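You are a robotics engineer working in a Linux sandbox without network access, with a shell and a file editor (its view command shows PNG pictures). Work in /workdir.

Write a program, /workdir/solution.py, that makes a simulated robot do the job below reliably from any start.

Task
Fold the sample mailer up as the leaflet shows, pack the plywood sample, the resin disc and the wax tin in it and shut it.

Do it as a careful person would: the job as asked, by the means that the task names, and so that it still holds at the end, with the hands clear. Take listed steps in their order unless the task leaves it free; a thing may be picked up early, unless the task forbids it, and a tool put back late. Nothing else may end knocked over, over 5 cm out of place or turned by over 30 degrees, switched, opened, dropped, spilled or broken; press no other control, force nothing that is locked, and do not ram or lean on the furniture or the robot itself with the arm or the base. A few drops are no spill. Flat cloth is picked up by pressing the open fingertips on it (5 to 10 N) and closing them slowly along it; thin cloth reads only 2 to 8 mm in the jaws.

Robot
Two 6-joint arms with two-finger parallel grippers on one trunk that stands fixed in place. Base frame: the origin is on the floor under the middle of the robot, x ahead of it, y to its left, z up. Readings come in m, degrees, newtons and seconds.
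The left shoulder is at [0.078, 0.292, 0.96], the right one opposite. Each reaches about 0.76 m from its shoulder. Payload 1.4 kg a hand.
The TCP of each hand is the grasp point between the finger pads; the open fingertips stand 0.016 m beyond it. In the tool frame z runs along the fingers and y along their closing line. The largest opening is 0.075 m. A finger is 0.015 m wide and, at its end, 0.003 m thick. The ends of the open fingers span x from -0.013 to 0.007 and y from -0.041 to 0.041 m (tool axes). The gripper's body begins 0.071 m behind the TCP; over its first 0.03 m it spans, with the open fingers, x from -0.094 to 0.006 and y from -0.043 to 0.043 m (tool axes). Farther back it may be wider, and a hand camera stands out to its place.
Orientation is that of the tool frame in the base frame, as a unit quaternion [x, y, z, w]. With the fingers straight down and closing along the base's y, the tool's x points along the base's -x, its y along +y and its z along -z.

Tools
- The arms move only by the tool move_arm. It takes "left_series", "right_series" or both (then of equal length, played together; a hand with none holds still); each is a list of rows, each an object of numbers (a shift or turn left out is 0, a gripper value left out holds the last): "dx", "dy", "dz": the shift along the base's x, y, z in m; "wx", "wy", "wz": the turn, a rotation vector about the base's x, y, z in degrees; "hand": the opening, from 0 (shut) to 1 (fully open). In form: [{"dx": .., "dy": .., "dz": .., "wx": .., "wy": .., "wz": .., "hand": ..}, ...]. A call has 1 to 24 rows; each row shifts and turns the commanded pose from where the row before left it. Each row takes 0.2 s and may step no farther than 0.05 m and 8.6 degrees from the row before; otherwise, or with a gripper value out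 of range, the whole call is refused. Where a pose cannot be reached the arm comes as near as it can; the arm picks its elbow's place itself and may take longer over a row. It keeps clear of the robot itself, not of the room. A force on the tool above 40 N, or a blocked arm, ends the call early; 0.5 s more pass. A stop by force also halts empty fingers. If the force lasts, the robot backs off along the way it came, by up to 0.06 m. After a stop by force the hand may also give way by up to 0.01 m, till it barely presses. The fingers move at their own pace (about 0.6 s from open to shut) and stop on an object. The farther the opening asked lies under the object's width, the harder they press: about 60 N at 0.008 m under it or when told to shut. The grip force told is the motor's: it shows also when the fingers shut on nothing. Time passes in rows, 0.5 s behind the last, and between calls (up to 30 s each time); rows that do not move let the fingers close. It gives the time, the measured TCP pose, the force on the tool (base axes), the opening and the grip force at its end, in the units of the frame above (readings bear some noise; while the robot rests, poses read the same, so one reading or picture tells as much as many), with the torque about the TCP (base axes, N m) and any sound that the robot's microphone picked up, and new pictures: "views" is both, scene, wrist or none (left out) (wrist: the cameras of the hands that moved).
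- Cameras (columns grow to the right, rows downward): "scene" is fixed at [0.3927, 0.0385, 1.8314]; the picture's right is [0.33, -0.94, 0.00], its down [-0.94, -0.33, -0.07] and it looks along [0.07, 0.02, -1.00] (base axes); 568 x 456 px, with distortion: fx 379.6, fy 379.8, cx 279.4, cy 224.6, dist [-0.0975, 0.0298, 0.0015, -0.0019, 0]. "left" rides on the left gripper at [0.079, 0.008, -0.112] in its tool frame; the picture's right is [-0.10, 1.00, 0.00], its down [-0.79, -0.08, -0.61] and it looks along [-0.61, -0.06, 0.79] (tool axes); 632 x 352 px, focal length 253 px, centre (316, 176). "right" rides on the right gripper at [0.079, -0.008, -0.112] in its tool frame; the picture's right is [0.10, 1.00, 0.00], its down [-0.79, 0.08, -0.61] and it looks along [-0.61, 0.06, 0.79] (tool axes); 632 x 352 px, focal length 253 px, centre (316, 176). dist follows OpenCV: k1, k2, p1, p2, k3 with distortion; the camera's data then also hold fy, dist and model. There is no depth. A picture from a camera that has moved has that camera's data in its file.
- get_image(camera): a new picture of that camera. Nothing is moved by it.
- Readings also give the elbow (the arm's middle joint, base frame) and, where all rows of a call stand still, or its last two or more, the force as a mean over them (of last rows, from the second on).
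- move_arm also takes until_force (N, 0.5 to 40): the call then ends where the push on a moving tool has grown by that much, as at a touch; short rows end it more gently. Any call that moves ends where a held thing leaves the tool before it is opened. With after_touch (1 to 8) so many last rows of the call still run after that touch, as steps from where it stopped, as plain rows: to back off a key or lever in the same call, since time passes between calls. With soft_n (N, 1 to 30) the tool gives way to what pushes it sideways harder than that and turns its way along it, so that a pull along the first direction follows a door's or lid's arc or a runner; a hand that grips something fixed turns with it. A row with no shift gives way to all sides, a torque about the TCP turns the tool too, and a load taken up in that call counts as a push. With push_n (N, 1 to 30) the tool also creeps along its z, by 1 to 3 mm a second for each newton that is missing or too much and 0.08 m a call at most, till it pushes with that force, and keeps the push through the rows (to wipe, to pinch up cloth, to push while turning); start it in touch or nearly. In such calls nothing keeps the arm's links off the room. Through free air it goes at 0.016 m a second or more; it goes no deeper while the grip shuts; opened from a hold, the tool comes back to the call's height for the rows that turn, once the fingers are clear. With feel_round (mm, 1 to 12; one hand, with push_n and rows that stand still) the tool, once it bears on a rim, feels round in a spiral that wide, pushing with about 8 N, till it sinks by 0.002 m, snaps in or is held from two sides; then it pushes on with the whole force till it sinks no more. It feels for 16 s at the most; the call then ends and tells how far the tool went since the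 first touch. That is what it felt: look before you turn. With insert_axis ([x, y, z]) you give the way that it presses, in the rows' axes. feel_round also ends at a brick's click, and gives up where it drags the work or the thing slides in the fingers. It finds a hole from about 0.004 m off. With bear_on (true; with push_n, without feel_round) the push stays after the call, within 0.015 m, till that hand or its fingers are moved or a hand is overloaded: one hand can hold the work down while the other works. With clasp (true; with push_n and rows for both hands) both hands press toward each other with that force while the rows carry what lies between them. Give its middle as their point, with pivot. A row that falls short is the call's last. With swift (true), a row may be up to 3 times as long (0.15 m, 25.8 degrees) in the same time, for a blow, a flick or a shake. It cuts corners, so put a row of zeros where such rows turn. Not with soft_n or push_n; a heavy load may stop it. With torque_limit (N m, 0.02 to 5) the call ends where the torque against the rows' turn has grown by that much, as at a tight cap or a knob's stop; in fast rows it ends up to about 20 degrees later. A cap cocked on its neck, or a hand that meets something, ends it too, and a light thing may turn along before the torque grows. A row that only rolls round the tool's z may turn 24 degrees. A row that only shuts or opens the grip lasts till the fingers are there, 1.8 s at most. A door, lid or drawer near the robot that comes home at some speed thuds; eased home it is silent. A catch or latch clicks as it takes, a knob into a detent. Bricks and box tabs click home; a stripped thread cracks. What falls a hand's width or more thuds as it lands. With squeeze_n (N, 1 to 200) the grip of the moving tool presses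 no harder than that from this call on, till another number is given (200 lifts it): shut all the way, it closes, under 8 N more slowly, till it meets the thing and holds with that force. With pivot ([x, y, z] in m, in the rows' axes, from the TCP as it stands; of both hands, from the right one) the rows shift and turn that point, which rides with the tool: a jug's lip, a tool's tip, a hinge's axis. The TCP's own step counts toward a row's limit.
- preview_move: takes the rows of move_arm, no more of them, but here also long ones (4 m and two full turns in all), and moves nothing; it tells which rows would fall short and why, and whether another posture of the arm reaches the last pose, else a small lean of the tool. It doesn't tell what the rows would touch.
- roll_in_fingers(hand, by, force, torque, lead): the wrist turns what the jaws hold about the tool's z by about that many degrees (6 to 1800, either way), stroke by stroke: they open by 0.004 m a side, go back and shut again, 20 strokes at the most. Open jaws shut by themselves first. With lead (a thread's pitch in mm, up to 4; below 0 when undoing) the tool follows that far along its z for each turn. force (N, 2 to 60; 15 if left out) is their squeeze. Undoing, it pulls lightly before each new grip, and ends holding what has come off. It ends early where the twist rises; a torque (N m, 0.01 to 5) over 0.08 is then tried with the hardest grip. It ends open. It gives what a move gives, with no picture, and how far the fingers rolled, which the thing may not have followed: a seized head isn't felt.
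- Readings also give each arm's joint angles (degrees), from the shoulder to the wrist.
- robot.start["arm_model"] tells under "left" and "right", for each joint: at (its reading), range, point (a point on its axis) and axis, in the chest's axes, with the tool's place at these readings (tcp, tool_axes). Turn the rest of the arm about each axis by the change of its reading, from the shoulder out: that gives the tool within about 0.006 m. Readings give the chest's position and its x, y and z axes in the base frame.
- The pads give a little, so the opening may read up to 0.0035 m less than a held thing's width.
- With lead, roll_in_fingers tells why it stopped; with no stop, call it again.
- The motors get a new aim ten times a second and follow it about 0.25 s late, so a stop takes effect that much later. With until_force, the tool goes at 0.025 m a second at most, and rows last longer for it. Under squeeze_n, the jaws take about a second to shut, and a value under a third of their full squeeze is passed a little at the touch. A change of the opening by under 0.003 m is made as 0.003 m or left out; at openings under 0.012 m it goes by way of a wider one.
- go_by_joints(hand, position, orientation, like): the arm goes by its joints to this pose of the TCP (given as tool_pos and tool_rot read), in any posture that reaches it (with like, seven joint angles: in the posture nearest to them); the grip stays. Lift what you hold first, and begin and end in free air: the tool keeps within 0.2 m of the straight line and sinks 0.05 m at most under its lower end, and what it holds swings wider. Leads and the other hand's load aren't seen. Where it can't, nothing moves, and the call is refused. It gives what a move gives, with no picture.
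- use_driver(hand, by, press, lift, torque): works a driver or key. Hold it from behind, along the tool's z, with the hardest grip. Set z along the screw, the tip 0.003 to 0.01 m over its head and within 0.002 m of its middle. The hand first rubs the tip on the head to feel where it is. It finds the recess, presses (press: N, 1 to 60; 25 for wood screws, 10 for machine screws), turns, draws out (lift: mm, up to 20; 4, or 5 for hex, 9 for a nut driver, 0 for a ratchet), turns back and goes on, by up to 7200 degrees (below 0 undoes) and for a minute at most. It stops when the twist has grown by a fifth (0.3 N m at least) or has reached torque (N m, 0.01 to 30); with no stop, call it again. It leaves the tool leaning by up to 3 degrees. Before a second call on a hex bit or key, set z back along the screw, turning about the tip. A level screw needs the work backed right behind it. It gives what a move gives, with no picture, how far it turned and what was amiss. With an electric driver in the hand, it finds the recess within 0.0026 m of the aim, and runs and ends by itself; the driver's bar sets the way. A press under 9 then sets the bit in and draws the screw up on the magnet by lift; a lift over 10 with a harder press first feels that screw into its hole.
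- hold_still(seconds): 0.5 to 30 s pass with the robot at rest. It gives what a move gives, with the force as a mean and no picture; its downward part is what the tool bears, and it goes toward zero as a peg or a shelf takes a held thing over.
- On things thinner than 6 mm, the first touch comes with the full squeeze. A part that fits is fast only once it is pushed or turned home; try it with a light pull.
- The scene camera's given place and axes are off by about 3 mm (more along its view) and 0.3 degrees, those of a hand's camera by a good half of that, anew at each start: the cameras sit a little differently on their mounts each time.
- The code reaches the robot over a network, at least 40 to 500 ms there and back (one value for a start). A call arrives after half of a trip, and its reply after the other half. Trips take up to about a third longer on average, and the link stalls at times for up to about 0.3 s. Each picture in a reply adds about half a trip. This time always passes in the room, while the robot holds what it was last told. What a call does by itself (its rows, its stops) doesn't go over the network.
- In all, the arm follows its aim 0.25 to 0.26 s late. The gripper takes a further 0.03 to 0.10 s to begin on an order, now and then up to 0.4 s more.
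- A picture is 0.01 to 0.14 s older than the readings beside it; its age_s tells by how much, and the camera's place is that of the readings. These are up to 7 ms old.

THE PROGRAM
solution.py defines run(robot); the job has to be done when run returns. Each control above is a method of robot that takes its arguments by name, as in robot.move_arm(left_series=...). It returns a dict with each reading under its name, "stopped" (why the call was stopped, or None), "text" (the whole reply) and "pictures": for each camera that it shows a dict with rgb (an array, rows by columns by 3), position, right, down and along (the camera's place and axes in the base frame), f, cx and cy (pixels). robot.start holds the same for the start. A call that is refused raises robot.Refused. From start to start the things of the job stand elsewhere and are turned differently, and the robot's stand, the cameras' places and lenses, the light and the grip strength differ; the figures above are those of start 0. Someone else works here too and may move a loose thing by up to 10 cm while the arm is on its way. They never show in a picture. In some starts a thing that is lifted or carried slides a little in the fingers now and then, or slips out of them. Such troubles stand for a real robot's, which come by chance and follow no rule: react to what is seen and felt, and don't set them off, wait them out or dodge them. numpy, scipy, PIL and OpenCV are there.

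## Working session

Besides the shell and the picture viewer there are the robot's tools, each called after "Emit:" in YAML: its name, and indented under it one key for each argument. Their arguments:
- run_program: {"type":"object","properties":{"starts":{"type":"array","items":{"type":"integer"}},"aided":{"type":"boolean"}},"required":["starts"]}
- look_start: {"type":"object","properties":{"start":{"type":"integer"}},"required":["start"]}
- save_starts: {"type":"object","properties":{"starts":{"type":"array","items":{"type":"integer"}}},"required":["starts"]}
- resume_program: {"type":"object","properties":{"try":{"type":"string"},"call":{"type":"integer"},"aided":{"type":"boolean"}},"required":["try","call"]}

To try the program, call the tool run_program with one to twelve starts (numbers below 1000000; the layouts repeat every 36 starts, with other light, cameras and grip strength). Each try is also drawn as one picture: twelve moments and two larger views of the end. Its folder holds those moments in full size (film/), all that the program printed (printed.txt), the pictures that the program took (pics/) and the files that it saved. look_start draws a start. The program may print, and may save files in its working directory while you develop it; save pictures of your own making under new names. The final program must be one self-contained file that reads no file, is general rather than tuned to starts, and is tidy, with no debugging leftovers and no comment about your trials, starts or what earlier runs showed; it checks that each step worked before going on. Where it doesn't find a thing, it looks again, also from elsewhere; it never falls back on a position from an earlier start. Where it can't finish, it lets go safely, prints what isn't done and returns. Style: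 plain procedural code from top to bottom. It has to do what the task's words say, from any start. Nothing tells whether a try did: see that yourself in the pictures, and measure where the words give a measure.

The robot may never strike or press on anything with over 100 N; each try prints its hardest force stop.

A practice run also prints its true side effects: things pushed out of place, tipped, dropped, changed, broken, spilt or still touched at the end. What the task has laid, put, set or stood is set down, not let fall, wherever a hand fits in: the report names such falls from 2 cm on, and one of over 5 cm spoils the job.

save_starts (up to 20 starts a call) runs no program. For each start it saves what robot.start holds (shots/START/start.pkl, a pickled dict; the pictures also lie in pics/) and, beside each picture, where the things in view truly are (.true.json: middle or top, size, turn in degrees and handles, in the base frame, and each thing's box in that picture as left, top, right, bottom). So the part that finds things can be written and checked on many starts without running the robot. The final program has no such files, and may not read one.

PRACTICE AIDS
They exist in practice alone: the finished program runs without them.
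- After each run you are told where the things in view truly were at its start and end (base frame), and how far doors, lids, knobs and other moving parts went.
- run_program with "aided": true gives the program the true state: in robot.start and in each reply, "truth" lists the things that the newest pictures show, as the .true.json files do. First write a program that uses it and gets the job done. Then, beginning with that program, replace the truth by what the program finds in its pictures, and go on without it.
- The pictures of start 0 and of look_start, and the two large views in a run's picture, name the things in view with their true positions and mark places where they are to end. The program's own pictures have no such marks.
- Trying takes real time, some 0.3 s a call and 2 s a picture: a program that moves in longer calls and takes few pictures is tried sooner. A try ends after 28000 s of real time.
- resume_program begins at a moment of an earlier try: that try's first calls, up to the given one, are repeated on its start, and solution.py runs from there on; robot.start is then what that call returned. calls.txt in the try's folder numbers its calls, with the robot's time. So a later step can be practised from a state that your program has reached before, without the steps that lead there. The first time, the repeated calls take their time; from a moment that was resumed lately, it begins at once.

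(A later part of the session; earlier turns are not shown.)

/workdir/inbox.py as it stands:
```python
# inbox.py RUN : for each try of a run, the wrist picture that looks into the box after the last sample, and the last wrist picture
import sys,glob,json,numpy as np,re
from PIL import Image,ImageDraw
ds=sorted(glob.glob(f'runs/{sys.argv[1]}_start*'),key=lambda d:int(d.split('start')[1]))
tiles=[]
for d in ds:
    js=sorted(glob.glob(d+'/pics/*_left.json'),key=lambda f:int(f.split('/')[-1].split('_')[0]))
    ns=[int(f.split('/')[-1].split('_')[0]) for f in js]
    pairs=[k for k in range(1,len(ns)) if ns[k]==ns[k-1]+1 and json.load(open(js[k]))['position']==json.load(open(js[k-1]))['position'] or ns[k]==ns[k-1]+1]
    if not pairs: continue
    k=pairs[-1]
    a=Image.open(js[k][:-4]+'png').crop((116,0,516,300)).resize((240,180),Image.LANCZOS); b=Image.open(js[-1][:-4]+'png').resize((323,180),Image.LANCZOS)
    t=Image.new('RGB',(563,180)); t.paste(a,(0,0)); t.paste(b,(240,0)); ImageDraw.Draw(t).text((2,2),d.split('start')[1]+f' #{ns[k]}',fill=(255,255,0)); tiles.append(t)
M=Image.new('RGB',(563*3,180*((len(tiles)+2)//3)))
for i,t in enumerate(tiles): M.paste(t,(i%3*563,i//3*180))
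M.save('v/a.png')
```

Emit:
run_program:
  starts: [2084,35,2013,2031,143,2069,2098,1010]
  aided: true

```text
start 2084: the program ran to its end; ended at 1106 s after 751 calls; force stops 0; side effects: none; picture: runs/083_start2084/film.png
truly, at the start (base frame, m): sample mailer middle [0.399, 0.161, 0.741], turned -78.0 degrees; plywood sample middle [0.448, -0.187, 0.749], turned 29.0 degrees; sample mailer inside top [0.403, 0.162, 0.743], turned -78.0 degrees; resin disc middle [0.569, -0.098, 0.748], turned -165.0 degrees; wax tin middle [0.544, 0.437, 0.749], turned 38.0 degrees; sample mailer left front ear middle [0.303, 0.258, 0.741], turned to -0.0 degrees (shut 90.0, open 0.0); sample mailer front wall middle [0.325, 0.146, 0.741], turned to 0.0 degrees (shut 90.0, open 0.0); sample mailer left outer wall middle [0.373, 0.286, 0.741], turned to -0.0 degrees (shut 90.0, open 0.0); sample mailer left wall top middle [0.366, 0.317, 0.741], turned to -0.0 degrees (shut 90.0, open 0.0); sample mailer left inner wall middle [0.36, 0.348, 0.741], turned to -0.0 degrees (shut 90.0, open 0.0); sample mailer left back ear middle [0.448, 0.289, 0.741], turned to 0.0 degrees (shut 90.0, open 0.0); sample mailer back wall middle [0.473, 0.176, 0.741], turned to -0.0 degrees (shut 90.0, open 0.0); sample mailer right front ear middle [0.35, 0.033, 0.741], turned to -0.0 degrees (shut 90.0, open 0.0); sample mailer left lid wing middle [0.523, 0.297, 0.741], turned to 0.0 degrees (shut 90.0, open 0.0); sample mailer right outer wall middle [0.425, 0.036, 0.741], turned to -0.0 degrees (shut 90.0, open 0.0); sample mailer lid middle [0.545, 0.192, 0.741], turned to -0.0 degrees (shut 90.0, open 0.0)
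truly, at the end (base frame, m): sample mailer right wall top middle [0.409, -0.1, 0.799], turned to 94.4 degrees (shut 90.0, open 0.0); sample mailer left wall top middle [0.415, 0.09, 0.799], turned to 94.4 degrees (shut 90.0, open 0.0); sample mailer right outer wall middle [0.409, -0.104, 0.771], turned to 89.5 degrees (shut 90.0, open 0.0); sample mailer right inner wall middle [0.409, -0.096, 0.771], turned to 84.9 degrees (shut 90.0, open 0.0); sample mailer left outer wall middle [0.415, 0.093, 0.771], turned to 89.5 degrees (shut 90.0, open 0.0); sample mailer right lid wing middle [0.411, -0.09, 0.777], turned to 94.8 degrees (shut 90.0, open 0.0); sample mailer left inner wall middle [0.415, 0.086, 0.771], turned to 84.9 degrees (shut 90.0, open 0.0); sample mailer left lid wing middle [0.416, 0.08, 0.777], turned to 94.7 degrees (shut 90.0, open 0.0); sample mailer lid middle [0.412, -0.005, 0.797], turned to 91.3 degrees (shut 90.0, open 0.0); sample mailer front wall middle [0.365, -0.004, 0.77], turned to 89.1 degrees (shut 90.0, open 0.0)
truly, parts that move: sample mailer left front ear turns from 90 (shut) to 0 (open) degrees: -0 at the start, -13.8 to 162.2 on the way, 89.4 at the end; sample mailer front wall turns from 90 (shut) to 0 (open) degrees: 0 at the start, 0 to 141.4 on the way, 89.1 at the end; sample mailer left outer wall turns from 90 (shut) to 0 (open) degrees: -0 at the start, -0.1 to 90.4 on the way, 89.5 at the end; sample mailer left wall top turns from 90 (shut) to 0 (open) degrees: -0 at the start, -0 to 152.7 on the way, 94.4 at the end; sample mailer left inner wall turns from 90 (shut) to 0 (open) degrees: -0 at the start, -0.5 to 111.2 on the way, 84.9 at the end; sample mailer left back ear turns from 90 (shut) to 0 (open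) degrees: 0 at the start, -1 to 145.2 on the way, 89.4 at the end; sample mailer back wall turns from 90 (shut) to 0 (open) degrees: -0 at the start, -0.2 to 91.4 on the way, 91.3 at the end; sample mailer right front ear turns from 90 (shut) to 0 (open) degrees: -0 at the start, -13.8 to 163.1 on the way, 89.4 at the end
The mailer is folded, packed and shut.

start 35: the program ran to its end; ended at 1160 s after 954 calls; force stops 0; side effects: none; picture: runs/083_start35/film.png
truly, at the start (base frame, m): sample mailer middle [0.571, 0.182, 0.741], turned 110.0 degrees; plywood sample middle [0.702, -0.19, 0.749], turned -7.0 degrees; sample mailer inside top [0.567, 0.181, 0.743], turned 110.0 degrees; resin disc middle [0.579, -0.193, 0.748], turned -15.0 degrees; wax tin middle [0.532, 0.46, 0.749], turned 81.0 degrees; sample mailer right lid wing middle [0.394, 0.234, 0.741], turned to 0.0 degrees (shut 90.0, open 0.0); sample mailer tuck flap middle [0.364, 0.108, 0.741], turned to -0.0 degrees (shut 90.0, open 0.0); sample mailer lid middle [0.43, 0.132, 0.741], turned to -0.0 degrees (shut 90.0, open 0.0); sample mailer right back ear middle [0.463, 0.266, 0.741], turned to 0.0 degrees (shut 90.0, open 0.0); sample mailer back wall middle [0.5, 0.157, 0.741], turned to -0.0 degrees (shut 90.0, open 0.0); sample mailer right outer wall middle [0.528, 0.302, 0.741], turned to -0.0 degrees (shut 90.0, open 0.0); sample mailer right wall top middle [0.517, 0.333, 0.741], turned to -0.0 degrees (shut 90.0, open 0.0); sample mailer left lid wing middle [0.467, 0.031, 0.741], turned to 0.0 degrees (shut 90.0, open 0.0); sample mailer right inner wall middle [0.507, 0.363, 0.741], turned to -0.0 degrees (shut 90.0, open 0.0); sample mailer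 left back ear middle [0.54, 0.049, 0.741], turned to 0.0 degrees (shut 90.0, open 0.0); sample mailer right front ear middle [0.602, 0.316, 0.741], turned to -0.0 degrees (shut 90.0, open 0.0)
truly, at the end (base frame, m): sample mailer middle [0.418, -0.006, 0.741], turned -93.0 degrees; sample mailer right wall top middle [0.413, -0.101, 0.799], turned to 94.5 degrees (shut 90.0, open 0.0); sample mailer left wall top middle [0.423, 0.089, 0.799], turned to 94.5 degrees (shut 90.0, open 0.0); sample mailer right outer wall middle [0.413, -0.104, 0.771], turned to 89.5 degrees (shut 90.0, open 0.0); sample mailer left outer wall middle [0.423, 0.093, 0.771], turned to 89.5 degrees (shut 90.0, open 0.0); sample mailer right inner wall middle [0.413, -0.097, 0.771], turned to 84.7 degrees (shut 90.0, open 0.0); sample mailer left inner wall middle [0.423, 0.086, 0.771], turned to 84.8 degrees (shut 90.0, open 0.0); sample mailer right lid wing middle [0.415, -0.091, 0.777], turned to 94.5 degrees (shut 90.0, open 0.0); sample mailer left lid wing middle [0.424, 0.079, 0.777], turned to 94.5 degrees (shut 90.0, open 0.0); sample mailer front wall middle [0.371, -0.003, 0.77], turned to 89.1 degrees (shut 90.0, open 0.0); sample mailer tuck flap middle [0.374, -0.003, 0.77], turned to 88.2 degrees (shut 90.0, open 0.0); sample mailer lid middle [0.418, -0.006, 0.797], turned to 91.4 degrees (shut 90.0, open 0.0)
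truly, parts that move: sample mailer right lid wing turns from 90 (shut) to 0 (open) degrees: 0 at the start, -1 to 164 on the way, 94.5 at the end; sample mailer tuck flap turns from 90 (shut) to 0 (open) degrees: -0 at the start, -2.1 to 138 on the way, 88.2 at the end; sample mailer lid turns from 90 (shut) to 0 (open) degrees: -0 at the start, -11.1 to 91.5 on the way, 91.4 at the end; sample mailer right back ear turns from 90 (shut) to 0 (open) degrees: 0 at the start, -4.7 to 149.6 on the way, 89.4 at the end; sample mailer back wall turns from 90 (shut) to 0 (open) degrees: -0 at the start, -0.5 to 91.4 on the way, 91.3 at the end; sample mailer right outer wall turns from 90 (shut) to 0 (open) degrees: -0 at the start, -0.2 to 90.4 on the way, 89.5 at the end; sample mailer right wall top turns from 90 (shut) to 0 (open) degrees: -0 at the start, -0.1 to 99.5 on the way, 94.5 at the end; sample mailer left lid wing turns from 90 (shut) to 0 (open) degrees: 0 at the start, 0 to 164.2 on the way, 94.5 at the end
The mailer is folded, packed and shut.

start 2013: the program ran to its end; ended at 861 s after 804 calls; force stops 0; side effects: none; picture: runs/083_start2013/film.png
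truly, at the start (base frame, m): sample mailer middle [0.399, 0.128, 0.741], turned -70.0 degrees; plywood sample middle [0.456, -0.244, 0.749], turned 120.0 degrees; sample mailer inside top [0.402, 0.129, 0.743], turned -70.0 degrees; resin disc middle [0.413, -0.139, 0.748], turned -38.0 degrees; wax tin middle [0.368, 0.415, 0.749], turned -22.0 degrees; sample mailer left front ear middle [0.29, 0.212, 0.741], turned to -0.0 degrees (shut 90.0, open 0.0); sample mailer right front ear middle [0.368, -0.005, 0.741], turned to -0.0 degrees (shut 90.0, open 0.0); sample mailer front wall middle [0.328, 0.103, 0.741], turned to 0.0 degrees (shut 90.0, open 0.0); sample mailer left outer wall middle [0.356, 0.248, 0.741], turned to -0.0 degrees (shut 90.0, open 0.0); sample mailer left wall top middle [0.345, 0.279, 0.741], turned to -0.0 degrees (shut 90.0, open 0.0); sample mailer left inner wall middle [0.334, 0.308, 0.741], turned to -0.0 degrees (shut 90.0, open 0.0); sample mailer right outer wall middle [0.441, 0.008, 0.741], turned to -0.0 degrees (shut 90.0, open 0.0); sample mailer right wall top middle [0.452, -0.022, 0.741], turned to -0.0 degrees (shut 90.0, open 0.0); sample mailer left back ear middle [0.43, 0.261, 0.741], turned to 0.0 degrees (shut 90.0, open 0.0); sample mailer right inner wall middle [0.463, -0.052, 0.741], turned to -0.0 degrees (shut 90.0, open 0.0); sample mailer back wall middle [0.47, 0.154, 0.741], turned to -0.0 degrees (shut 90.0, open 0.0)
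truly, at the end (base frame, m): sample mailer left wall top middle [0.4, 0.097, 0.799], turned to 94.1 degrees (shut 90.0, open 0.0); sample mailer right wall top middle [0.401, -0.094, 0.799], turned to 94.8 degrees (shut 90.0, open 0.0); sample mailer left outer wall middle [0.4, 0.1, 0.771], turned to 89.5 degrees (shut 90.0, open 0.0); sample mailer right outer wall middle [0.401, -0.097, 0.771], turned to 89.5 degrees (shut 90.0, open 0.0); sample mailer left inner wall middle [0.4, 0.093, 0.771], turned to 85.1 degrees (shut 90.0, open 0.0); sample mailer left lid wing middle [0.401, 0.087, 0.777], turned to 93.4 degrees (shut 90.0, open 0.0); sample mailer right inner wall middle [0.401, -0.09, 0.771], turned to 84.5 degrees (shut 90.0, open 0.0); sample mailer lid middle [0.4, 0.002, 0.797], turned to 91.5 degrees (shut 90.0, open 0.0); sample mailer front wall middle [0.353, 0.001, 0.77], turned to 89.1 degrees (shut 90.0, open 0.0)
truly, parts that move: sample mailer left front ear turns from 90 (shut) to 0 (open) degrees: -0 at the start, -12.2 to 160.3 on the way, 89.4 at the end; sample mailer right front ear turns from 90 (shut) to 0 (open) degrees: -0 at the start, -12.2 to 163.8 on the way, 89.4 at the end; sample mailer front wall turns from 90 (shut) to 0 (open) degrees: 0 at the start, 0 to 140.6 on the way, 89.1 at the end; sample mailer left outer wall turns from 90 (shut) to 0 (open) degrees: -0 at the start, -0.1 to 90.6 on the way, 89.5 at the end; sample mailer left wall top turns from 90 (shut) to 0 (open) degrees: -0 at the start, -0.1 to 152.8 on the way, 94.1 at the end; sample mailer left inner wall turns from 90 (shut) to 0 (open) degrees: -0 at the start, -0 to 111.8 on the way, 85.1 at the end; sample mailer right outer wall turns from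 90 (shut) to 0 (open) degrees: -0 at the start, -0.2 to 90.4 on the way, 89.5 at the end; sample mailer right wall top turns from 90 (shut) to 0 (open) degrees: -0 at the start, -0 to 153.1 on the way, 94.8 at the end
The mailer is folded, packed and shut.

start 2031: the program ran to its end; ended at 956 s after 754 calls; force stops 0; side effects: none; picture: runs/083_start2031/film.png
truly, at the start (base frame, m): sample mailer middle [0.393, 0.075, 0.741], turned -89.0 degrees; plywood sample middle [0.452, -0.227, 0.749], turned -45.0 degrees; sample mailer inside top [0.397, 0.075, 0.743], turned -89.0 degrees; resin disc middle [0.531, -0.104, 0.748], turned 92.0 degrees; wax tin middle [0.273, 0.337, 0.749], turned 83.0 degrees; sample mailer right front ear middle [0.32, -0.041, 0.741], turned to -0.0 degrees (shut 90.0, open 0.0); sample mailer left front ear middle [0.318, 0.189, 0.741], turned to -0.0 degrees (shut 90.0, open 0.0); sample mailer front wall middle [0.318, 0.074, 0.741], turned to 0.0 degrees (shut 90.0, open 0.0); sample mailer left outer wall middle [0.392, 0.202, 0.741], turned to -0.0 degrees (shut 90.0, open 0.0); sample mailer right outer wall middle [0.394, -0.053, 0.741], turned to -0.0 degrees (shut 90.0, open 0.0); sample mailer right wall top middle [0.395, -0.085, 0.741], turned to -0.0 degrees (shut 90.0, open 0.0); sample mailer left wall top middle [0.392, 0.235, 0.741], turned to -0.0 degrees (shut 90.0, open 0.0); sample mailer right inner wall middle [0.395, -0.116, 0.741], turned to -0.0 degrees (shut 90.0, open 0.0); sample mailer left inner wall middle [0.391, 0.266, 0.741], turned to -0.0 degrees (shut 90.0, open 0.0); sample mailer left back ear middle [0.466, 0.191, 0.741], turned to 0.0 degrees (shut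 90.0, open 0.0); sample mailer right back ear middle [0.468, -0.039, 0.741], turned to 0.0 degrees (shut 90.0, open 0.0)
truly, at the end (base frame, m): sample mailer left wall top middle [0.417, 0.108, 0.799], turned to 93.8 degrees (shut 90.0, open 0.0); sample mailer left outer wall middle [0.417, 0.111, 0.771], turned to 89.5 degrees (shut 90.0, open 0.0); sample mailer left lid wing middle [0.418, 0.098, 0.777], turned to 94.6 degrees (shut 90.0, open 0.0); sample mailer right wall top middle [0.412, -0.082, 0.799], turned to 94.3 degrees (shut 90.0, open 0.0); sample mailer right outer wall middle [0.412, -0.086, 0.771], turned to 89.5 degrees (shut 90.0, open 0.0); sample mailer right inner wall middle [0.412, -0.078, 0.771], turned to 85.0 degrees (shut 90.0, open 0.0); sample mailer right lid wing middle [0.414, -0.072, 0.777], turned to 94.6 degrees (shut 90.0, open 0.0); sample mailer front wall middle [0.367, 0.014, 0.77], turned to 89.1 degrees (shut 90.0, open 0.0); sample mailer lid middle [0.415, 0.013, 0.797], turned to 91.4 degrees (shut 90.0, open 0.0)
truly, parts that move: sample mailer right front ear turns from 90 (shut) to 0 (open) degrees: -0 at the start, -14.9 to 167.3 on the way, 89.4 at the end; sample mailer left front ear turns from 90 (shut) to 0 (open) degrees: -0 at the start, -14.9 to 164.5 on the way, 89.4 at the end; sample mailer front wall turns from 90 (shut) to 0 (open) degrees: 0 at the start, 0 to 142 on the way, 89.1 at the end; sample mailer left outer wall turns from 90 (shut) to 0 (open) degrees: -0 at the start, -0.1 to 90.5 on the way, 89.5 at the end; sample mailer right outer wall turns from 90 (shut) to 0 (open) degrees: -0 at the start, -0.2 to 90.4 on the way, 89.5 at the end; sample mailer right wall top turns from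 90 (shut) to 0 (open) degrees: -0 at the start, -0 to 151.2 on the way, 94.3 at the end; sample mailer left wall top turns from 90 (shut) to 0 (open) degrees: -0 at the start, -0 to 156.5 on the way, 93.8 at the end; sample mailer right inner wall turns from 90 (shut) to 0 (open) degrees: -0 at the start, -0.2 to 111.8 on the way, 85 at the end
The mailer is folded, packed and shut.

start 143: the program ran to its end; ended at 1536 s after 1053 calls; force stops 1, the hardest at 47 N; side effects: none; picture: runs/083_start143/film.png
truly, at the start (base frame, m): sample mailer middle [0.571, 0.182, 0.741], turned 110.0 degrees; plywood sample middle [0.702, -0.19, 0.749], turned -7.0 degrees; sample mailer inside top [0.567, 0.181, 0.743], turned 110.0 degrees; resin disc middle [0.579, -0.193, 0.748], turned -15.0 degrees; wax tin middle [0.532, 0.46, 0.749], turned 81.0 degrees; sample mailer right lid wing middle [0.394, 0.234, 0.741], turned to 0.0 degrees (shut 90.0, open 0.0); sample mailer tuck flap middle [0.364, 0.108, 0.741], turned to -0.0 degrees (shut 90.0, open 0.0); sample mailer lid middle [0.43, 0.132, 0.741], turned to -0.0 degrees (shut 90.0, open 0.0); sample mailer right back ear middle [0.463, 0.266, 0.741], turned to 0.0 degrees (shut 90.0, open 0.0); sample mailer back wall middle [0.5, 0.157, 0.741], turned to -0.0 degrees (shut 90.0, open 0.0); sample mailer left lid wing middle [0.467, 0.031, 0.741], turned to 0.0 degrees (shut 90.0, open 0.0); sample mailer right outer wall middle [0.528, 0.302, 0.741], turned to -0.0 degrees (shut 90.0, open 0.0); sample mailer right wall top middle [0.517, 0.333, 0.741], turned to -0.0 degrees (shut 90.0, open 0.0); sample mailer right inner wall middle [0.507, 0.363, 0.741], turned to -0.0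 degrees (shut 90.0, open 0.0); sample mailer left back ear middle [0.54, 0.049, 0.741], turned to 0.0 degrees (shut 90.0, open 0.0); sample mailer right front ear middle [0.602, 0.316, 0.741], turned to -0.0 degrees (shut 90.0, open 0.0)
truly, at the end (base frame, m): sample mailer right wall top middle [0.421, -0.106, 0.8], turned to 87.7 degrees (shut 90.0, open 0.0); sample mailer left wall top middle [0.423, 0.084, 0.799], turned to 94.7 degrees (shut 90.0, open 0.0); sample mailer right outer wall middle [0.421, -0.109, 0.771], turned to 89.5 degrees (shut 90.0, open 0.0); sample mailer left outer wall middle [0.424, 0.088, 0.771], turned to 89.5 degrees (shut 90.0, open 0.0); sample mailer right inner wall middle [0.421, -0.102, 0.772], turned to 91.5 degrees (shut 90.0, open 0.0); sample mailer left inner wall middle [0.423, 0.081, 0.771], turned to 84.6 degrees (shut 90.0, open 0.0); sample mailer left lid wing middle [0.425, 0.075, 0.777], turned to 94.0 degrees (shut 90.0, open 0.0); sample mailer front wall middle [0.375, -0.01, 0.77], turned to 89.1 degrees (shut 90.0, open 0.0); sample mailer tuck flap middle [0.378, -0.01, 0.77], turned to 88.1 degrees (shut 90.0, open 0.0); sample mailer lid middle [0.422, -0.011, 0.797], turned to 91.5 degrees (shut 90.0, open 0.0)
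truly, parts that move: sample mailer right lid wing turns from 90 (shut) to 0 (open) degrees: 0 at the start, -1.6 to 163.1 on the way, 94.6 at the end; sample mailer tuck flap turns from 90 (shut) to 0 (open) degrees: -0 at the start, -1.3 to 137.4 on the way, 88.1 at the end; sample mailer lid turns from 90 (shut) to 0 (open) degrees: -0 at the start, -14.7 to 91.5 on the way, 91.5 at the end; sample mailer right back ear turns from 90 (shut) to 0 (open) degrees: 0 at the start, -5 to 151.6 on the way, 89.4 at the end; sample mailer back wall turns from 90 (shut) to 0 (open) degrees: -0 at the start, -0.7 to 91.4 on the way, 91.3 at the end; sample mailer left lid wing turns from 90 (shut) to 0 (open) degrees: 0 at the start, 0 to 162.5 on the way, 94 at the end; sample mailer right outer wall turns from 90 (shut) to 0 (open) degrees: -0 at the start, -0.2 to 90.4 on the way, 89.5 at the end; sample mailer right wall top turns from 90 (shut) to 0 (open) degrees: -0 at the start, -0.2 to 98.8 on the way, 87.7 at the end
The mailer is folded, packed and shut.

start 2069: the program ran to its end; ended at 1163 s after 817 calls; force stops 0; side effects: none; picture: runs/083_start2069/film.png
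truly, at the start (base frame, m): sample mailer middle [0.541, 0.167, 0.741], turned 113.0 degrees; plywood sample middle [0.544, -0.222, 0.749], turned 151.0 degrees; sample mailer inside top [0.537, 0.165, 0.743], turned 113.0 degrees; resin disc middle [0.579, -0.127, 0.748], turned 147.0 degrees; wax tin middle [0.481, 0.421, 0.749], turned -179.0 degrees; sample mailer right lid wing middle [0.361, 0.209, 0.741], turned to 0.0 degrees (shut 90.0, open 0.0); sample mailer right back ear middle [0.428, 0.244, 0.741], turned to 0.0 degrees (shut 90.0, open 0.0); sample mailer lid middle [0.403, 0.109, 0.741], turned to -0.0 degrees (shut 90.0, open 0.0); sample mailer right wall top middle [0.479, 0.314, 0.741], turned to -0.0 degrees (shut 90.0, open 0.0); sample mailer right outer wall middle [0.492, 0.284, 0.741], turned to -0.0 degrees (shut 90.0, open 0.0); sample mailer right inner wall middle [0.467, 0.343, 0.741], turned to -0.0 degrees (shut 90.0, open 0.0); sample mailer tuck flap middle [0.338, 0.082, 0.741], turned to -0.0 degrees (shut 90.0, open 0.0); sample mailer back wall middle [0.471, 0.138, 0.741], turned to -0.0 degrees (shut 90.0, open 0.0); sample mailer right front ear middle [0.565, 0.301, 0.741], turned to -0.0 degrees (shut 90.0, open 0.0); sample mailer left lid wing middle [0.444, 0.01, 0.741], turned to 0.0 degrees (shut 90.0, open 0.0); sample mailer front wall middle [0.61, 0.196, 0.741], turned to 0.0 degrees (shut 90.0, open 0.0)
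truly, at the end (base frame, m): sample mailer left wall top middle [0.421, 0.096, 0.799], turned to 94.5 degrees (shut 90.0, open 0.0); sample mailer right wall top middle [0.428, -0.094, 0.799], turned to 94.1 degrees (shut 90.0, open 0.0); sample mailer left outer wall middle [0.42, 0.1, 0.771], turned to 89.5 degrees (shut 90.0, open 0.0); sample mailer right outer wall middle [0.428, -0.097, 0.771], turned to 89.5 degrees (shut 90.0, open 0.0); sample mailer left lid wing middle [0.422, 0.087, 0.777], turned to 94.0 degrees (shut 90.0, open 0.0); sample mailer right inner wall middle [0.428, -0.09, 0.771], turned to 85.2 degrees (shut 90.0, open 0.0); sample mailer front wall middle [0.377, -0.001, 0.77], turned to 89.1 degrees (shut 90.0, open 0.0); sample mailer lid middle [0.425, 0.001, 0.798], turned to 91.2 degrees (shut 90.0, open 0.0)
truly, parts that move: sample mailer right lid wing turns from 90 (shut) to 0 (open) degrees: 0 at the start, -1.5 to 162.2 on the way, 93.7 at the end; sample mailer right back ear turns from 90 (shut) to 0 (open) degrees: 0 at the start, -6.1 to 153 on the way, 89.4 at the end; sample mailer lid turns from 90 (shut) to 0 (open) degrees: -0 at the start, -14 to 91.5 on the way, 91.2 at the end; sample mailer right wall top turns from 90 (shut) to 0 (open) degrees: -0 at the start, -0 to 154.6 on the way, 94.1 at the end; sample mailer right outer wall turns from 90 (shut) to 0 (open) degrees: -0 at the start, -0.2 to 90.4 on the way, 89.5 at the end; sample mailer right inner wall turns from 90 (shut) to 0 (open) degrees: -0 at the start, -0.7 to 112.3 on the way, 85.2 at the end; sample mailer tuck flap turns from 90 (shut) to 0 (open) degrees: -0 at the start, -1.4 to 139.1 on the way, 88.4 at the end; sample mailer back wall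 turns from 90 (shut) to 0 (open) degrees: -0 at the start, -0.2 to 91.4 on the way, 91.3 at the end
The mailer is folded, packed and shut.

start 2098: the program ran to its end; ended at 857 s after 796 calls; force stops 0; side effects: none; picture: runs/083_start2098/film.png
truly, at the start (base frame, m): sample mailer middle [0.499, 0.103, 0.741], turned 24.0 degrees; plywood sample middle [0.321, -0.169, 0.749], turned 120.0 degrees; sample mailer inside top [0.497, 0.107, 0.743], turned 24.0 degrees; resin disc middle [0.443, -0.191, 0.748], turned 29.0 degrees; wax tin middle [0.508, 0.484, 0.749], turned 22.0 degrees; sample mailer left inner wall middle [0.324, 0.025, 0.741], turned to -0.0 degrees (shut 90.0, open 0.0); sample mailer left wall top middle [0.353, 0.038, 0.741], turned to -0.0 degrees (shut 90.0, open 0.0); sample mailer left outer wall middle [0.382, 0.051, 0.741], turned to -0.0 degrees (shut 90.0, open 0.0); sample mailer left front ear middle [0.424, -0.011, 0.741], turned to -0.0 degrees (shut 90.0, open 0.0); sample mailer left lid wing middle [0.339, 0.195, 0.741], turned to 0.0 degrees (shut 90.0, open 0.0); sample mailer left back ear middle [0.364, 0.124, 0.741], turned to 0.0 degrees (shut 90.0, open 0.0); sample mailer lid middle [0.437, 0.24, 0.741], turned to -0.0 degrees (shut 90.0, open 0.0); sample mailer back wall middle [0.468, 0.172, 0.741], turned to -0.0 degrees (shut 90.0, open 0.0); sample mailer tuck flap middle [0.409, 0.304, 0.741], turned to -0.0 degrees (shut 90.0, open 0.0); sample mailer front wall middle [0.53, 0.035, 0.741], turned to 0.0 degrees (shut 90.0, open 0.0); sample mailer right lid wing middle [0.536, 0.284, 0.741], turned to 0.0 degrees (shut 90.0, open 0.0)
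truly, at the end (base frame, m): sample mailer left wall top middle [0.427, 0.127, 0.799], turned to 94.6 degrees (shut 90.0, open 0.0); sample mailer left outer wall middle [0.427, 0.13, 0.771], turned to 89.5 degrees (shut 90.0, open 0.0); sample mailer left lid wing middle [0.428, 0.118, 0.776], turned to 92.4 degrees (shut 90.0, open 0.0); sample mailer right wall top middle [0.41, -0.063, 0.799], turned to 94.7 degrees (shut 90.0, open 0.0); sample mailer right outer wall middle [0.41, -0.066, 0.771], turned to 89.5 degrees (shut 90.0, open 0.0); sample mailer right inner wall middle [0.41, -0.059, 0.771], turned to 84.6 degrees (shut 90.0, open 0.0); sample mailer front wall middle [0.372, 0.036, 0.77], turned to 89.1 degrees (shut 90.0, open 0.0); sample mailer lid middle [0.419, 0.032, 0.797], turned to 91.5 degrees (shut 90.0, open 0.0); sample mailer back wall middle [0.464, 0.028, 0.771], turned to 91.3 degrees (shut 90.0, open 0.0)
truly, parts that move: sample mailer left inner wall turns from 90 (shut) to 0 (open) degrees: -0 at the start, -2.3 to 111.4 on the way, 84.7 at the end; sample mailer left wall top turns from 90 (shut) to 0 (open) degrees: -0 at the start, -0.1 to 156.7 on the way, 94.6 at the end; sample mailer left outer wall turns from 90 (shut) to 0 (open) degrees: -0 at the start, -0.3 to 90.4 on the way, 89.5 at the end; sample mailer left front ear turns from 90 (shut) to 0 (open) degrees: -0 at the start, -14.8 to 156.4 on the way, 89.4 at the end; sample mailer left lid wing turns from 90 (shut) to 0 (open) degrees: 0 at the start, 0 to 163.1 on the way, 92.4 at the end; sample mailer left back ear turns from 90 (shut) to 0 (open) degrees: 0 at the start, -1.1 to 147.9 on the way, 89.4 at the end; sample mailer lid turns from 90 (shut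) to 0 (open) degrees: -0 at the start, -12.6 to 91.5 on the way, 91.5 at the end; sample mailer back wall turns from 90 (shut) to 0 (open) degrees: -0 at the start, -0.3 to 91.4 on the way, 91.3 at the end
The mailer is folded, packed and shut.

start 1010: the program ran to its end; ended at 917 s after 830 calls; force stops 0; side effects: none; picture: runs/083_start1010/film.png
truly, at the start (base frame, m): sample mailer middle [0.434, 0.043, 0.741], turned 145.0 degrees; plywood sample middle [0.482, -0.216, 0.749], turned 74.0 degrees; sample mailer inside top [0.432, 0.04, 0.743], turned 145.0 degrees; resin disc middle [0.543, -0.298, 0.748], turned -58.0 degrees; wax tin middle [0.396, 0.32, 0.749], turned -111.0 degrees; sample mailer right wall top middle [0.304, 0.136, 0.741], turned to -0.0 degrees (shut 90.0, open 0.0); sample mailer right inner wall middle [0.278, 0.154, 0.741], turned to -0.0 degrees (shut 90.0, open 0.0); sample mailer right outer wall middle [0.33, 0.117, 0.741], turned to -0.0 degrees (shut 90.0, open 0.0); sample mailer right front ear middle [0.383, 0.17, 0.741], turned to -0.0 degrees (shut 90.0, open 0.0); sample mailer right back ear middle [0.297, 0.049, 0.741], turned to 0.0 degrees (shut 90.0, open 0.0); sample mailer right lid wing middle [0.26, -0.016, 0.741], turned to 0.0 degrees (shut 90.0, open 0.0); sample mailer front wall middle [0.478, 0.104, 0.741], turned to 0.0 degrees (shut 90.0, open 0.0); sample mailer back wall middle [0.39, -0.019, 0.741], turned to -0.0 degrees (shut 90.0, open 0.0); sample mailer lid middle [0.347, -0.079, 0.741], turned to -0.0 degrees (shut 90.0, open 0.0); sample mailer tuck flap middle [0.307, -0.136, 0.741], turned to -0.0 degrees (shut 90.0, open 0.0); sample mailer left front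 ear middle [0.571, 0.037, 0.741], turned to -0.0 degrees (shut 90.0, open 0.0)
truly, at the end (base frame, m): sample mailer left wall top middle [0.415, 0.111, 0.799], turned to 94.8 degrees (shut 90.0, open 0.0); sample mailer left outer wall middle [0.415, 0.114, 0.771], turned to 89.5 degrees (shut 90.0, open 0.0); sample mailer left lid wing middle [0.417, 0.102, 0.776], turned to 92.7 degrees (shut 90.0, open 0.0); sample mailer right wall top middle [0.413, -0.08, 0.799], turned to 94.6 degrees (shut 90.0, open 0.0); sample mailer right outer wall middle [0.413, -0.083, 0.771], turned to 89.5 degrees (shut 90.0, open 0.0); sample mailer right inner wall middle [0.413, -0.076, 0.771], turned to 84.7 degrees (shut 90.0, open 0.0); sample mailer front wall middle [0.367, 0.016, 0.77], turned to 89.1 degrees (shut 90.0, open 0.0); sample mailer lid middle [0.414, 0.016, 0.797], turned to 91.5 degrees (shut 90.0, open 0.0)
truly, parts that move: sample mailer right wall top turns from 90 (shut) to 0 (open) degrees: -0 at the start, -0.1 to 151.7 on the way, 94.6 at the end; sample mailer right inner wall turns from 90 (shut) to 0 (open) degrees: -0 at the start, -0.4 to 112.5 on the way, 84.7 at the end; sample mailer right outer wall turns from 90 (shut) to 0 (open) degrees: -0 at the start, -0.4 to 90.4 on the way, 89.5 at the end; sample mailer right front ear turns from 90 (shut) to 0 (open) degrees: -0 at the start, -12.9 to 161.8 on the way, 89.4 at the end; sample mailer right back ear turns from 90 (shut) to 0 (open) degrees: 0 at the start, -5.2 to 153.2 on the way, 89.4 at the end; sample mailer right lid wing turns from 90 (shut) to 0 (open) degrees: 0 at the start, -2.1 to 163.4 on the way, 93.8 at the end; sample mailer front wall turns from 90 (shut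) to 0 (open) degrees: 0 at the start, -0.2 to 141 on the way, 89.1 at the end; sample mailer back wall turns from 90 (shut) to 0 (open) degrees: -0 at the start, -0.8 to 91.4 on the way, 91.3 at the end
The mailer is folded, packed and shut.
```

```bash
cd /workdir && python3 inbox.py 083 && grep -n -i -E "stopped|force stop|STOP" runs/083_start143/debug.txt | head -20; grep -n -i "force" runs/083_start143/calls.txt | grep -v -i until | head; grep -c . runs/083_start143/debug.txt; grep -n -E "TROUBLE|== stage" runs/083_start*/debug.txt | grep TROUBLE
```

```text
14:   !! 53 ['stopped in row 24 (right hand): the force on the tool passed its limit at 47 N (the readings are from after the stop); the commanded pose is now the measured one']
221:   !! 1013 ['stopped in row 1 (right hand): the held thing left the tool; the commanded pose is now the measured one']
234
```

View /workdir/v/a.png

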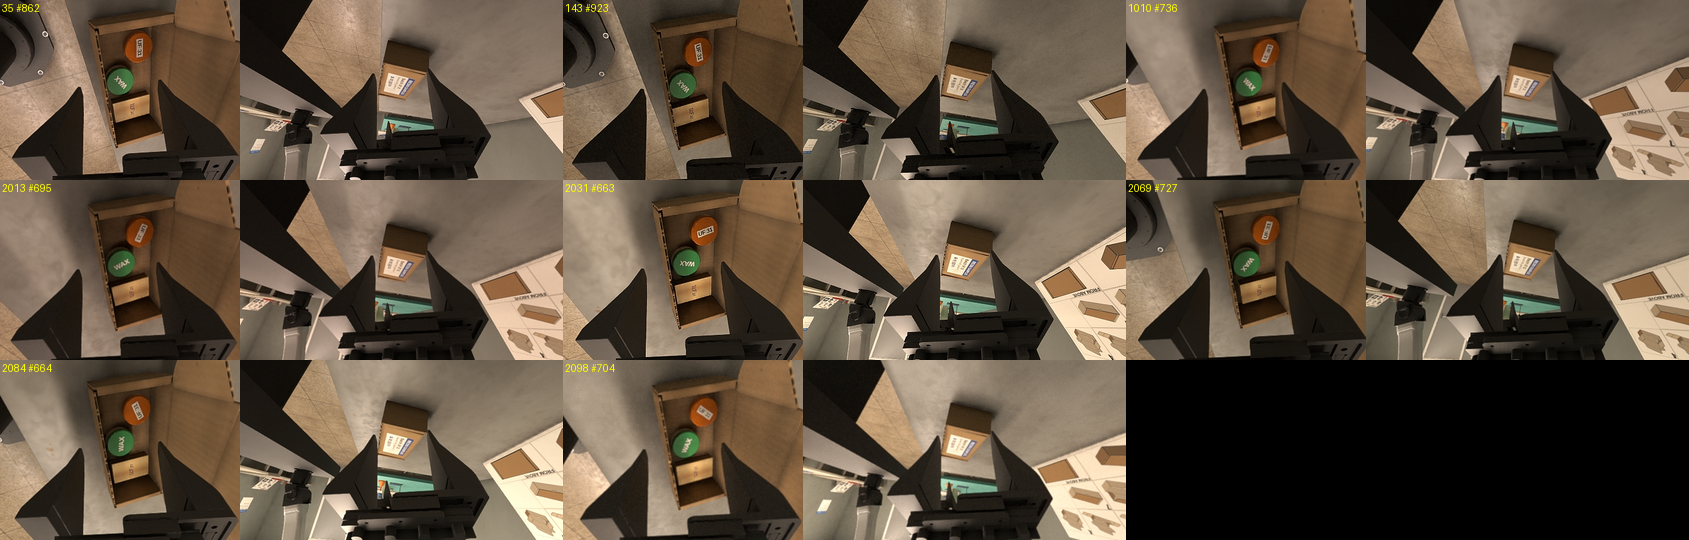

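```bash
cd /workdir && sed -n 1,40p runs/083_start143/debug.txt | cut -c1-250; cat f.sh; sed -n 45,60p runs/083_start143/calls.txt | cut -c1-250
```

```text
    == stage 0
   pic 7 right None
    edge 360.0
#24 26s/37 surveyed  M[571. 182. 741.] 110 t0
   est  [578.8 184.8 109.9] 
   true ply [ 702. -190.  749.] y-7 t0 res [ 579. -193.  748.] y-15 t0 wax [532. 460. 749.] y81 t0 | est ply [ 693. -210.  -91.] res [ 587. -190.    0.] wax [539. 463.   0.]
#26 32s/42 see resin disc 0.75 [ 587. -187.    0.] was [ 587. -190.    0.] grasp 72 31  M[571. 182. 741.] 110 t0
#30 38s/49 lifted resin disc at 7.2 R [-351.7  117.3   33.8] F[ 5.8 -0.1 -1.8] o43  M[571. 182. 741.] 110 t0
#40 53s/65 parked resin disc [ 425. -410.   90.] R [-507.9  346.7   58.8] F[ 0.3 -0.4 -3.3] o64  M[571. 182. 741.] 110 t0
#42 57s/70 see plywood sample 0.71 [ 712. -181.   -7.] was [ 693. -210.  -91.] grasp -1 40  M[571. 182. 741.] 110 t0
#47 69s/82 see plywood sample 0.85 [ 582.  -223.5   -7. ] was [ 594.  -202.5   -7. ] grasp 83 31  M[571. 182. 741.] 110 t0
#49 72s/84 see plywood sample 0.81 [ 597.  -207.5   -3. ] was [ 582.  -223.5   -7. ] grasp 83 31  M[571. 182. 741.] 110 t0
#52 80s/92 see plywood sample 0.78 [ 614.  -202.5   -6. ] was [ 597.  -207.5   -3. ] grasp -93 -28  M[571. 182. 741.] 110 t0
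   !! 53 ['stopped in row 24 (right hand): the force on the tool passed its limit at 47 N (the readings are from after the stop); the commanded pose is now the measured one']
#58 99s/109 see plywood sample 0.82 [ 514.8 -210.3    1. ] was [ 495.8 -223.3   -6. ] grasp 84 31  M[571. 182. 741.] 110 t0
#60 102s/113 see plywood sample 0.87 [ 515.8 -207.3    0. ] was [ 514.8 -210.3    1. ] grasp 91 31  M[571. 182. 741.] 110 t0
#64 109s/119 lifted plywood sample at 10.6 R [-348.8  188.9   39.5] F[ 4.1 -0.4 -2. ] o44  M[571. 182. 741.] 110 t0
#74 124s/137 parked plywood sample [ 545. -410.   90.] R [-551.5  231.2   65.7] F[ 2.9 -0.7 -1.5] o65  M[571. 182. 741.] 110 t0
#89 142s/165 left 7 planned 555+111j 158 est [560.8  89.5 150.7]  M[556.  86. 742.] 151 t0
#106 166s/200 right 7 planned 567+5j -161 est [ 576.9   22.7 -171.4]  M[569.  14. 742.] -172 t0
#119 185s/224 left 7 planned 565-13j -153 est [ 575.3  -21.6 -155.5]  M[568. -29. 742.] -156 t0
#132 205s/247 right 7 planned 573-37j -147 est [ 578.5  -37.3 -148.7]  M[570. -45. 742.] -149 t0
#149 227s/274 right 7 planned 601-116j -104 est [ 604.8  -77.8 -126. ] RI=-0.3 M[595. -87. 742.] -127 t0
#164 248s/297 right 7 planned 589-35j -137 est [ 582.7  -28.3 -135.5]  M[573. -37. 742.] -136 t0
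#179 270s/325 left 7 planned 529-83j -110 est [ 533.2  -90.  -113.4]  M[523. -98. 742.] -114 t0
#195 293s/351 right 7 planned 488-7j -118 est [ 488.1   -7.9 -119.9]  M[479. -15. 742.] -121 t0
#211 316s/377 left 7 planned 441-28j -95 est [438.6 -16.4 -95.8]  M[429. -23. 742.] -96 t0
#225 336s/396 right 7 planned 449+12j -91 est [443.4   1.1 -94.6]  M[435.  -6. 742.] -95 t0
#236 350s/413 right 7 planned 451+21j -92 est [448.6  23.  -94.7]  M[440.  17. 742.] -95 t0
#247 366s/431 left 7 planned 453+2j -91 est [454.6   2.9 -90.8]  M[446.  -4. 741.] -91 t0
#247 366s/431 placed  M[446.  -4. 741.] -91 t0
   est  [454.6   2.9 -90.8] 
   true ply [ 542. -420.  749.] y-90 t0 res [ 415. -416.  748.] y-43 t0 wax [532. 460. 749.] y81 t0 | est ply [ 545. -410.   90.] res [ 425. -410.   90.] wax [539. 463.   0.]
   checkpoint 247
    == stage 1
#282 410s/489 push 22 touch 0.8 level -1.7 L [130.2 159.7   1.9] F[-6.2  7.6  2.7] o60 RBE=0.3 RW=0.3 M[446.  -4. 742.] -91 t0
#284 414s/495 up L [117.4 160.4  37.4] F[ 0.8  3.9 -0.8] o60 LW=44.0 RBE=0.3 RW=0.3 M[447.  -4. 742.] -91 t0
#286 415s/499 free L [146.7 157.   44.2] F[-6.   2.4 -0.5] o60 LW=20.7 RBE=0.3 RW=0.3 M[447.  -4. 742.] -91 t0
   est  [456.8   3.8 -90.7] LW=21~1
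#297 429s/518 push 23 touch 1.2 level -1.3 L [126.9 158.5   1.9] F[-9.6  8.5  2.3] o60 LW=20.9 RBE=0.3 RW=0.3 M[447.  -4. 742.] -91 t0
#!/bin/bash
# f.sh RUN START FROM TO [drop-regex]: lines between two stage marks
sed -n "/== stage $3/,/== stage $4/p" runs/$1_start$2/debug.txt | sed -E "s/ (${5:-xxx})=[-0-9.~]+//g; s/np\.(float|int)64//g" | cut -c1-${W:-200}
45 65.5 s move_arm
46 69.2 s move_arm
47 69.7 s get_image
48 72.5 s move_arm
49 72.9 s get_image
50 78.8 s move_arm
51 80.1 s move_arm
52 80.6 s get_image
53 86.7 s move_arm
54 90.9 s move_arm
55 93.6 s move_arm
56 95.2 s move_arm
57 98.9 s move_arm
58 99.4 s get_image
59 102.2 s move_arm
60 102.6 s get_image
```

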